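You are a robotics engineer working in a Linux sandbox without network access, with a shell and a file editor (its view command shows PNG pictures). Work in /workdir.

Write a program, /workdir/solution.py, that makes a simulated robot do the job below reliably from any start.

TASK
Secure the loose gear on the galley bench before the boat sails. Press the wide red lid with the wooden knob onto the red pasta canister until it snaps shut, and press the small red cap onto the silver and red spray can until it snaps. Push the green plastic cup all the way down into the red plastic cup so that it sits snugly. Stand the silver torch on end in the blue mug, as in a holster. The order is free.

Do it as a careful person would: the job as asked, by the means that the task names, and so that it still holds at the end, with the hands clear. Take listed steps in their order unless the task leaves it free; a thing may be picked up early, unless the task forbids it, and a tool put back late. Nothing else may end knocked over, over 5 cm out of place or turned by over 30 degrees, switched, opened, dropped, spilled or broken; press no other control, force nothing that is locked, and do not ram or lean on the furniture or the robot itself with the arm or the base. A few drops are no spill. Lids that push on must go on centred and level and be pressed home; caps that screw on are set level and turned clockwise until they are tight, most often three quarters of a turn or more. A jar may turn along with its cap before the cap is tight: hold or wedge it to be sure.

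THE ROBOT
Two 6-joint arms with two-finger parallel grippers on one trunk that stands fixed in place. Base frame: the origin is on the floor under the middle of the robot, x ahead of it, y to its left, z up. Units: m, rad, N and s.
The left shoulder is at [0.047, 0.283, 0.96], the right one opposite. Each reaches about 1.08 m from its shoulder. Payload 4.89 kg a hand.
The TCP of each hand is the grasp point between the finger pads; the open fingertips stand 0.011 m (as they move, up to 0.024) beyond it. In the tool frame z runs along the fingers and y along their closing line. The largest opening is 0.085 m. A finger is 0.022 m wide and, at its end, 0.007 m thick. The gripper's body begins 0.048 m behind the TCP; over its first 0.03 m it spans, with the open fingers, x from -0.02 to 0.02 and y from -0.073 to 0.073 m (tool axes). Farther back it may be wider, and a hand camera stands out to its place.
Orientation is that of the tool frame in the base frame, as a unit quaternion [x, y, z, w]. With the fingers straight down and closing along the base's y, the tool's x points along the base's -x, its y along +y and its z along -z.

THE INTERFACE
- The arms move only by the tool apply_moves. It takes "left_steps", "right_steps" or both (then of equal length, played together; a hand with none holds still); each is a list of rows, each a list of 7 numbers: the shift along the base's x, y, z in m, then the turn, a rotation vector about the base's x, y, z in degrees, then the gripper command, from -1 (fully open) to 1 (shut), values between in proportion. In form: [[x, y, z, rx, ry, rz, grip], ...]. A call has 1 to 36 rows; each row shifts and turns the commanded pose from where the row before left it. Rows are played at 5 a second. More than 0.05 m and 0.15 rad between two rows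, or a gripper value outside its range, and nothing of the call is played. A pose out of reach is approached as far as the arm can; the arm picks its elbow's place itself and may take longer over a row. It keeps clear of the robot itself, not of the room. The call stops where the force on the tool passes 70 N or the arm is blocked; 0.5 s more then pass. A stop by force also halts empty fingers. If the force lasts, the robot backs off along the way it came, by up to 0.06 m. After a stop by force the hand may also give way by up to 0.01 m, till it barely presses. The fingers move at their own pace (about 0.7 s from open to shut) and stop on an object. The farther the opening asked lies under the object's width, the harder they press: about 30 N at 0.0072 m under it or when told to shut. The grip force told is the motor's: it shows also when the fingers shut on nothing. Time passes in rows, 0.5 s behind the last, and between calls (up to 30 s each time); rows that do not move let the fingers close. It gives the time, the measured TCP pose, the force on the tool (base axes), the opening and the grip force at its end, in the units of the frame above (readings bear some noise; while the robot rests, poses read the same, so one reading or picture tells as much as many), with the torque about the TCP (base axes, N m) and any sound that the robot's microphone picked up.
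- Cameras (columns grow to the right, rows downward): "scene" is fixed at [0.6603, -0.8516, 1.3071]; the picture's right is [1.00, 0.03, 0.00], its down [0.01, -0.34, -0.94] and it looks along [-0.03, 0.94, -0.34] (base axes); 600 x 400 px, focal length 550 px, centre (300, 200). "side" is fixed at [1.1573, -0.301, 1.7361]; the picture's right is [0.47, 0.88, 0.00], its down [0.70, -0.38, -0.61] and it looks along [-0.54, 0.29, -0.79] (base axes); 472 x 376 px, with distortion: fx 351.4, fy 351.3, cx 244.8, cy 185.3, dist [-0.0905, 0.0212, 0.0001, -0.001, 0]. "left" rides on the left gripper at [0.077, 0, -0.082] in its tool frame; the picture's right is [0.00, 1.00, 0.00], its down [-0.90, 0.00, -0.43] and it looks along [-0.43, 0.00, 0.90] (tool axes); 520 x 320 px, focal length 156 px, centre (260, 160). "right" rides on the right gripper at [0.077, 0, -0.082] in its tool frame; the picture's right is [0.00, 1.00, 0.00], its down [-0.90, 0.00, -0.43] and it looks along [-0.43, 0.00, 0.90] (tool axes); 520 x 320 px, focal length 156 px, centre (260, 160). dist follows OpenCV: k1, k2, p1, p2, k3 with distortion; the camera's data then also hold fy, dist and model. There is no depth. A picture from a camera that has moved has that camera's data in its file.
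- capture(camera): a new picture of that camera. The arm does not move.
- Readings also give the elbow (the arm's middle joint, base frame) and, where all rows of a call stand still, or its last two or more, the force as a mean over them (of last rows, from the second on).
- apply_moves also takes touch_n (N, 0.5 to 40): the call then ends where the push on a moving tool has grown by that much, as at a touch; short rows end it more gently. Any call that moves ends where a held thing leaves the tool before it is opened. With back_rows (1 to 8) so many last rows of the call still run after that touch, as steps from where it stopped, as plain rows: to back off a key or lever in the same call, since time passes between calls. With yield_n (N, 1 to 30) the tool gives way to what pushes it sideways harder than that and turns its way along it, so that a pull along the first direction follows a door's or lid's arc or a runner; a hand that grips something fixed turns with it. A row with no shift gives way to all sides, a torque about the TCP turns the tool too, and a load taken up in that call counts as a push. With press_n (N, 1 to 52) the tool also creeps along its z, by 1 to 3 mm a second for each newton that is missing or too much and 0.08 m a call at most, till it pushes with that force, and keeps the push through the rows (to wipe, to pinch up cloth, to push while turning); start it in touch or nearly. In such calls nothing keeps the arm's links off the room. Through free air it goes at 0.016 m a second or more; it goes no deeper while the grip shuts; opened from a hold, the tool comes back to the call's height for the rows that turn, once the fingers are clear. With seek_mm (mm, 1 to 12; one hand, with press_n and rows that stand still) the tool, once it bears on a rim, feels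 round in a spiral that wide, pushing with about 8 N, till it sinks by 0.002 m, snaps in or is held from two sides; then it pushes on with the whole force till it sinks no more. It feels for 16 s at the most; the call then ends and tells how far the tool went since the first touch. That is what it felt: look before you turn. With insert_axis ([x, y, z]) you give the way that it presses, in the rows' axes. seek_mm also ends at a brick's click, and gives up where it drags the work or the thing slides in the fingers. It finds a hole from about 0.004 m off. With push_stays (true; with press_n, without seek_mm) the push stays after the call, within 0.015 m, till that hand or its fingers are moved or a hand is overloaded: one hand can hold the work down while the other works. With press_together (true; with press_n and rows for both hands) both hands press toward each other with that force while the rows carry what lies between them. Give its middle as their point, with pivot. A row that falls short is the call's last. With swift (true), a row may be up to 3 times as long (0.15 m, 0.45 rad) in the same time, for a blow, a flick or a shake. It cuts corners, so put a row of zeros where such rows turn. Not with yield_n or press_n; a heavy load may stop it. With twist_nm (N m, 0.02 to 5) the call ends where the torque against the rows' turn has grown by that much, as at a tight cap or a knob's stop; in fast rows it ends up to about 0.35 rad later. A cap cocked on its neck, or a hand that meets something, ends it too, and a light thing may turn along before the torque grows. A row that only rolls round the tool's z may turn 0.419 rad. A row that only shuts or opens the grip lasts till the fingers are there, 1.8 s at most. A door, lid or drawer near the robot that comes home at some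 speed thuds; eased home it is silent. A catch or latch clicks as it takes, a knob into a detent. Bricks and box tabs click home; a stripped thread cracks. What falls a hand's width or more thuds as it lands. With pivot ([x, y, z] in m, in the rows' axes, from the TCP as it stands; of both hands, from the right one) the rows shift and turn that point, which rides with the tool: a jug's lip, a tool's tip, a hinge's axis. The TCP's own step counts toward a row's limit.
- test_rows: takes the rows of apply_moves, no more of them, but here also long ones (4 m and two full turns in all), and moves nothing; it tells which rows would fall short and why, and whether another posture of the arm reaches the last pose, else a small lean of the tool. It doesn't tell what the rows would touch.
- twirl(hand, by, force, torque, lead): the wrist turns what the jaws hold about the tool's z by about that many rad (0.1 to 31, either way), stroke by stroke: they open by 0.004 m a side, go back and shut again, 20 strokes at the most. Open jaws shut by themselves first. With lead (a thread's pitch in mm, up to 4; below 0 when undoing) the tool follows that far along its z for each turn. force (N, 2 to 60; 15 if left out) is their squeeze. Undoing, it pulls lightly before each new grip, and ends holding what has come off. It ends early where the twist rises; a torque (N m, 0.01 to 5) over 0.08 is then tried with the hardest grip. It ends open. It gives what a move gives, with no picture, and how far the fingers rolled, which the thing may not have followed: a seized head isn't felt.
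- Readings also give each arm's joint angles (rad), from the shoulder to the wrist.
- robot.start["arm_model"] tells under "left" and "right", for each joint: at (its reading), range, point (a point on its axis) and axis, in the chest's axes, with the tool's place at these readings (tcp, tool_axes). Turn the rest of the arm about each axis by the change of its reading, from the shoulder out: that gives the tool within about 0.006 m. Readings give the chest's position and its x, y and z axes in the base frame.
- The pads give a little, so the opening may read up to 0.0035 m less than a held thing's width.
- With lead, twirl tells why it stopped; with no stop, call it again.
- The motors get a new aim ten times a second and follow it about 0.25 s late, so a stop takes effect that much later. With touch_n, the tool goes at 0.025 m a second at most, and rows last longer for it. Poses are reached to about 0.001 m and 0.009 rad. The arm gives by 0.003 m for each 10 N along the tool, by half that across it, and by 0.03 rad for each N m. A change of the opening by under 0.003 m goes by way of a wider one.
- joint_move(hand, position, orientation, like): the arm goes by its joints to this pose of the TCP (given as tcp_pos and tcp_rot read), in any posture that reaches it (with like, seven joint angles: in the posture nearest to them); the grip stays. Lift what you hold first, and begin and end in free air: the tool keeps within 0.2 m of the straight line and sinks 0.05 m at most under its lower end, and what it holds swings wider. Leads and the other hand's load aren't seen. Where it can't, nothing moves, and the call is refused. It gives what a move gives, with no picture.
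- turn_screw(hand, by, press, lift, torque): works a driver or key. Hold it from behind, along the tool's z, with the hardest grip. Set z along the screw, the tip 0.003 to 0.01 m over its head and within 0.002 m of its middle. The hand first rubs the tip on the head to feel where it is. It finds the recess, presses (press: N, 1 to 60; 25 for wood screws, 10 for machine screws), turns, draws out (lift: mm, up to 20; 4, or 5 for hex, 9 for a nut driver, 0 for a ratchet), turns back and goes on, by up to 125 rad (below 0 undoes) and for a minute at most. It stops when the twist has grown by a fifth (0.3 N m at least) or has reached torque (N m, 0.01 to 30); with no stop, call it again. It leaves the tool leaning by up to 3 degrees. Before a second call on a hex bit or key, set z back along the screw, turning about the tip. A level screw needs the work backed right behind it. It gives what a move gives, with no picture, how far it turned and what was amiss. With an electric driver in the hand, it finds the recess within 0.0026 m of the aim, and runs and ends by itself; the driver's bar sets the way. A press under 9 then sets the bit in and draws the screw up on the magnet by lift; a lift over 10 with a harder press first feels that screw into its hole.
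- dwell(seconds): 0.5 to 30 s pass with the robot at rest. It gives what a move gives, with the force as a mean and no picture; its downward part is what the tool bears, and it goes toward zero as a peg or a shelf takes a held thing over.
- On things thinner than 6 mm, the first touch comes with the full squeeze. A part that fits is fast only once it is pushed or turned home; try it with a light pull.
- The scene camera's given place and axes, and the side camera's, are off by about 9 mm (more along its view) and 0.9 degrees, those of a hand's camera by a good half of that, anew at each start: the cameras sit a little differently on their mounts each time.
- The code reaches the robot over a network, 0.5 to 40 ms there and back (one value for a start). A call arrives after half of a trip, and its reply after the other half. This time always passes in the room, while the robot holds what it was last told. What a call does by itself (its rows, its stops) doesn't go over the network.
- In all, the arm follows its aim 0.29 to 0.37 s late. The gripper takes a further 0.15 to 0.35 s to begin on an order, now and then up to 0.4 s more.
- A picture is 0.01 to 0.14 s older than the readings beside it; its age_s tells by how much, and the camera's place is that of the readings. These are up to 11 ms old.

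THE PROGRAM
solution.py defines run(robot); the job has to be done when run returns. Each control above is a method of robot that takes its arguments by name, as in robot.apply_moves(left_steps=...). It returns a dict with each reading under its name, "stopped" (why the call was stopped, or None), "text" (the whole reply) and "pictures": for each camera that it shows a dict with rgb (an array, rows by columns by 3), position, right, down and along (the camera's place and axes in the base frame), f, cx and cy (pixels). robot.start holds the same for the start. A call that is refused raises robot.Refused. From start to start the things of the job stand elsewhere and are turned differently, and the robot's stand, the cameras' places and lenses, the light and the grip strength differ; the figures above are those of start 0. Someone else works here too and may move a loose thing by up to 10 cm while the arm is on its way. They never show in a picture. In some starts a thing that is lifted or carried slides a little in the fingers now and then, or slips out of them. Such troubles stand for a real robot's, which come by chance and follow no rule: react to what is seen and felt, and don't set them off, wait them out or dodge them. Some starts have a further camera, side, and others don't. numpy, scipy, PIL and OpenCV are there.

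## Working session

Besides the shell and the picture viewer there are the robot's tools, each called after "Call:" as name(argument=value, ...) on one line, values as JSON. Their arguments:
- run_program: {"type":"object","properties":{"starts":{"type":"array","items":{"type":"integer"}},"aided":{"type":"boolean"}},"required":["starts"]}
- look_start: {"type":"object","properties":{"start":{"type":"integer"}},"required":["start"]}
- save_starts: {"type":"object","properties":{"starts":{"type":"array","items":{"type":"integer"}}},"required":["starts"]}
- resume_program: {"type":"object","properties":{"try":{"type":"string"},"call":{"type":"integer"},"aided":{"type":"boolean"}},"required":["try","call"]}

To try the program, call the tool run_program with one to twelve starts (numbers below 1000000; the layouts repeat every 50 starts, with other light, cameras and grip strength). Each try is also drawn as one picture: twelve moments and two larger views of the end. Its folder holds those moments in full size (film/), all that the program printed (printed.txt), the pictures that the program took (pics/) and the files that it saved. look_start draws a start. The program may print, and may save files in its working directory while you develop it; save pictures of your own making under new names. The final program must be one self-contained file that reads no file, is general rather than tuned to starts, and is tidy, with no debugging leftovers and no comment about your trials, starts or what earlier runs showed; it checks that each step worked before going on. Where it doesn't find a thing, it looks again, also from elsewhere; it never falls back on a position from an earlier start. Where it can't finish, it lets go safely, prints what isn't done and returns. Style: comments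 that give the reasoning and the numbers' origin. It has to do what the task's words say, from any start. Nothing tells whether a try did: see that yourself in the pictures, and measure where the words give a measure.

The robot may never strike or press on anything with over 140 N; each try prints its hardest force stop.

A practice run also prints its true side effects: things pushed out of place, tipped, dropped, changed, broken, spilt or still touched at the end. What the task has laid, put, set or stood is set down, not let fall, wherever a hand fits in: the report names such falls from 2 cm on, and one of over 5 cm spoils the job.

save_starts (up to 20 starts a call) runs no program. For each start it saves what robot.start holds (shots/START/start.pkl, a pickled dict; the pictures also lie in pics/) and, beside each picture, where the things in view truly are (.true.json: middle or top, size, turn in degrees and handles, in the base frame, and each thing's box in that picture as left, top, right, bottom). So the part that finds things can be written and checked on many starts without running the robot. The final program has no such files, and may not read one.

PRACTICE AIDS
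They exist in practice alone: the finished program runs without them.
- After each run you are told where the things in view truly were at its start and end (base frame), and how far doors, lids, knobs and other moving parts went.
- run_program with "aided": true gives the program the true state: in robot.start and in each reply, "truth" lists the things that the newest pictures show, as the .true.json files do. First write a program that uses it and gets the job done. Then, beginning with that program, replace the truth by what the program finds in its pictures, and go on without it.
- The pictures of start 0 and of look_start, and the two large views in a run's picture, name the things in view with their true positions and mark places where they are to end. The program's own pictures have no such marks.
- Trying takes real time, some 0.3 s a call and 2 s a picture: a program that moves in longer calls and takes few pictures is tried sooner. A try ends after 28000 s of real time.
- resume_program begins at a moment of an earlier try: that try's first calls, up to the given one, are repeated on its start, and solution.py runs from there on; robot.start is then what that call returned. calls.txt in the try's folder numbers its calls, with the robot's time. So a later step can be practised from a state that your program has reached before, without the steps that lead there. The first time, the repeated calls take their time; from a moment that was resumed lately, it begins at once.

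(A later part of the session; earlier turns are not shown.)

View /tmp/lid1012.png

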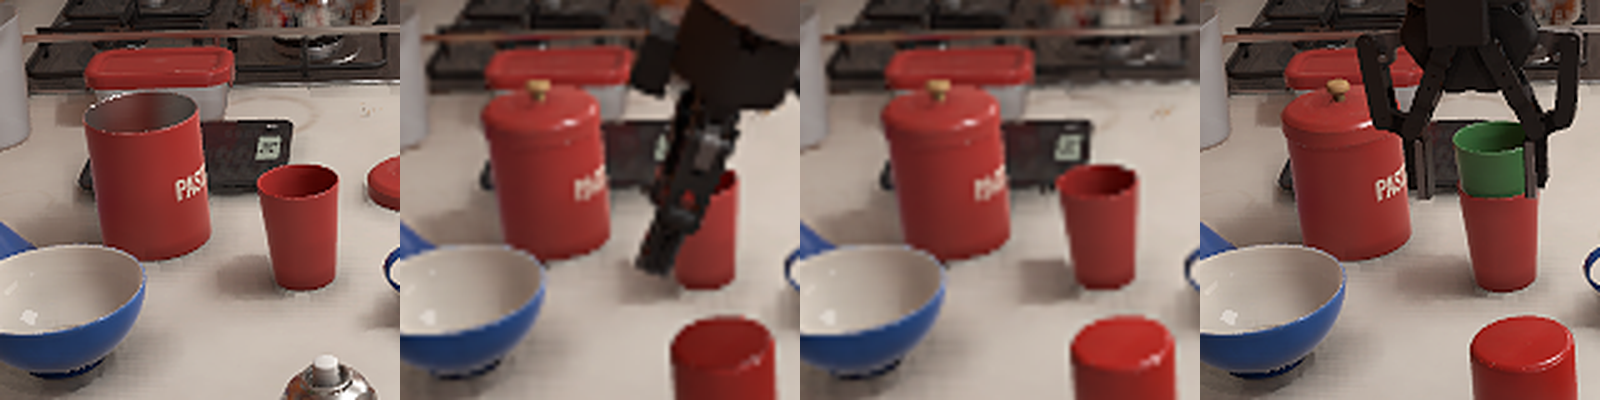

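```bash
cd /workdir; md5sum solution.py runs/082_start101?/solution.py | awk '{print $1}' | sort | uniq -c; grep -n -E "open\(|imread|imwrite|pickle|np\.load|np\.save|truth|DEBUG|TODO|start [0-9]|trial|earlier run" solution.py; grep -n -E "^import|^from|print\(" solution.py; python3 -m pyflakes solution.py 2>&1 | head; sed -n 1360,1400p solution.py; sed -n 1425,1440p solution.py; sed -n 1470,1500p solution.py
```

```text
     11 362c461c0bc347d529a09df75362dac9
13:from contextlib import suppress
14:from dataclasses import dataclass, replace
15:from itertools import chain, islice, product
17:import cv2
18:import numpy as np
19:from scipy import ndimage
20:from scipy.linalg import block_diag
21:from scipy.spatial.transform import Rotation
1521:                print(f"Beginning again: {trouble}.")
1775:            print(f"Not done: {job.text}.")
1777:        print("Not done: put the dish cloth, which came up with the green cup, back in its place.")
python3.13: No module named pyflakes
        self.measure_load(arm, view)
        if not just_found:
            self.confirm(job.target, view)

        over_rim = job.target.height - job.seat + 0.01
        arm.heard = ""
        with suppress(Touch):         # as when the lid has tipped sideways on its round knob
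            arm.settle(above(lift))
            arm.settle(above(over_rim))
            arm.push(over_rim - 0.005, 4, 0.004)          # gently, to 5 mm above the seat
            if job.fit == "snap" and self.shortfall(job, arm) > job.lead:
                arm.seek()
        if self.shortfall(job, arm) > job.lead and "snap" not in arm.heard:
            self.rise(arm, above(lift)[2])
            self.put_back(job, arm)   # the bench sets it straight for a new grasp
            if job.kind is CAP:       # its two ends look much alike, so it may be upside down
                self.lose(CAP)
            raise Trouble(f"the {job.kind.name} met the {job.target.name} too early")
        self.push_home(job, arm)

    def shortfall(self, job, arm):
        """How far the load is above its seat."""
        return arm.load.foot[2] - self.seat(job).foot[2]

    def push_home(self, job, arm):
        """Pushes the load onto its seat and lets go of it.  A cup that stops short is pushed twice as hard."""
        for force in (job.push, 2 * job.push) if job.fit == "snug" else (job.push,):
            if not arm.push(max(self.shortfall(job, arm), 0) + 0.012, force, 0.001) and "snap" not in arm.heard:
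                self.lose(job.target)
                raise Trouble(f"the {job.kind.name} did not meet the {job.target.name}")
            if "snap" in arm.heard if job.fit == "snap" else self.shortfall(job, arm) < 0.002:
                self.home.add(job)
                break
        self.let_go(job, arm, self.seat(job))

    def let_go(self, job, arm, thing):
        """Opens before it lifts, or the fingers would pull a lid off again."""
        arm.set_opening(job.opening)
        arm.held = None
        self.note(thing)
        self.rise(arm, max(thing.surface()[:, 2].max(), arm.tcp[2]) + 0.05)
        arm, pose = self.arms[hand], poses[way]
        clear = self.things[job.kind].surface()[:, 2].max() - seat.at(height)[2] + 0.015
        arm.set_opening(opening)
        self.travel(arm, raised(pose, clear + 0.03))
        arm.settle(raised(pose, clear))
        arm.heard = ""
        self.presses += 1
        arm.push(clear + 0.004, 3, 0.003)
        met = arm.push(arm.tcp[2] - pose[2] + 0.012, job.push + 5 * self.presses, 0.001)
        if met and ("snap" in arm.heard or arm.tcp[2] < pose[2] + 0.002):
            self.home.add(job)
        self.rise(arm, pose[2] + clear + 0.025)

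    def inspect(self, job):
        """Looks from two sides at the target, and at how the thing sits on it."""
        seat = self.seat(job)
        if job.fit == "loose":
            return self.sits(job, 0.03, 0.015, 0.5)
        return job in self.home and self.sits(job, 0.007, 0.005, 0.1)

    def do(self, job):
        """One attempt at a job, from wherever it stands; gives whether it is then done."""
        if self.clutter is None:
            self.survey()
        just_found = self.holder and job.target not in self.things
        for kind in [job.target, *([] if self.holder else [job.kind]), *self.lost]:
            if not self.locate(kind) and kind in (job.kind, job.target):
                raise Trouble(f"the {kind.name} is not to be seen")
        if self.done(job):
            return True
        # What its target already guides needs only a press; lifting it might take the target along.
        # But a lid that two presses don't bring home is put on anew.
        guided = self.sits(job, 0.01, job.lead + 0.004, 0.25) or self.sits(job, 0.03, job.lead / 2, 0.25)
        if guided and job.fit == "snap" and self.presses < 2:
            self.press(job)
        elif guided and job.fit == "snug":
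            self.push_again(job)
        else:
            if not self.holder:
                self.fetch(job)
            self.put(job, self.holder, just_found)
        self.inspect(job)
        return self.done(job)

    def recover(self, job):
        """After trouble, lets things come to rest, sees what the hands still hold, and gets them clear."""
        reading = self.robot.dwell(seconds=1.0)
```

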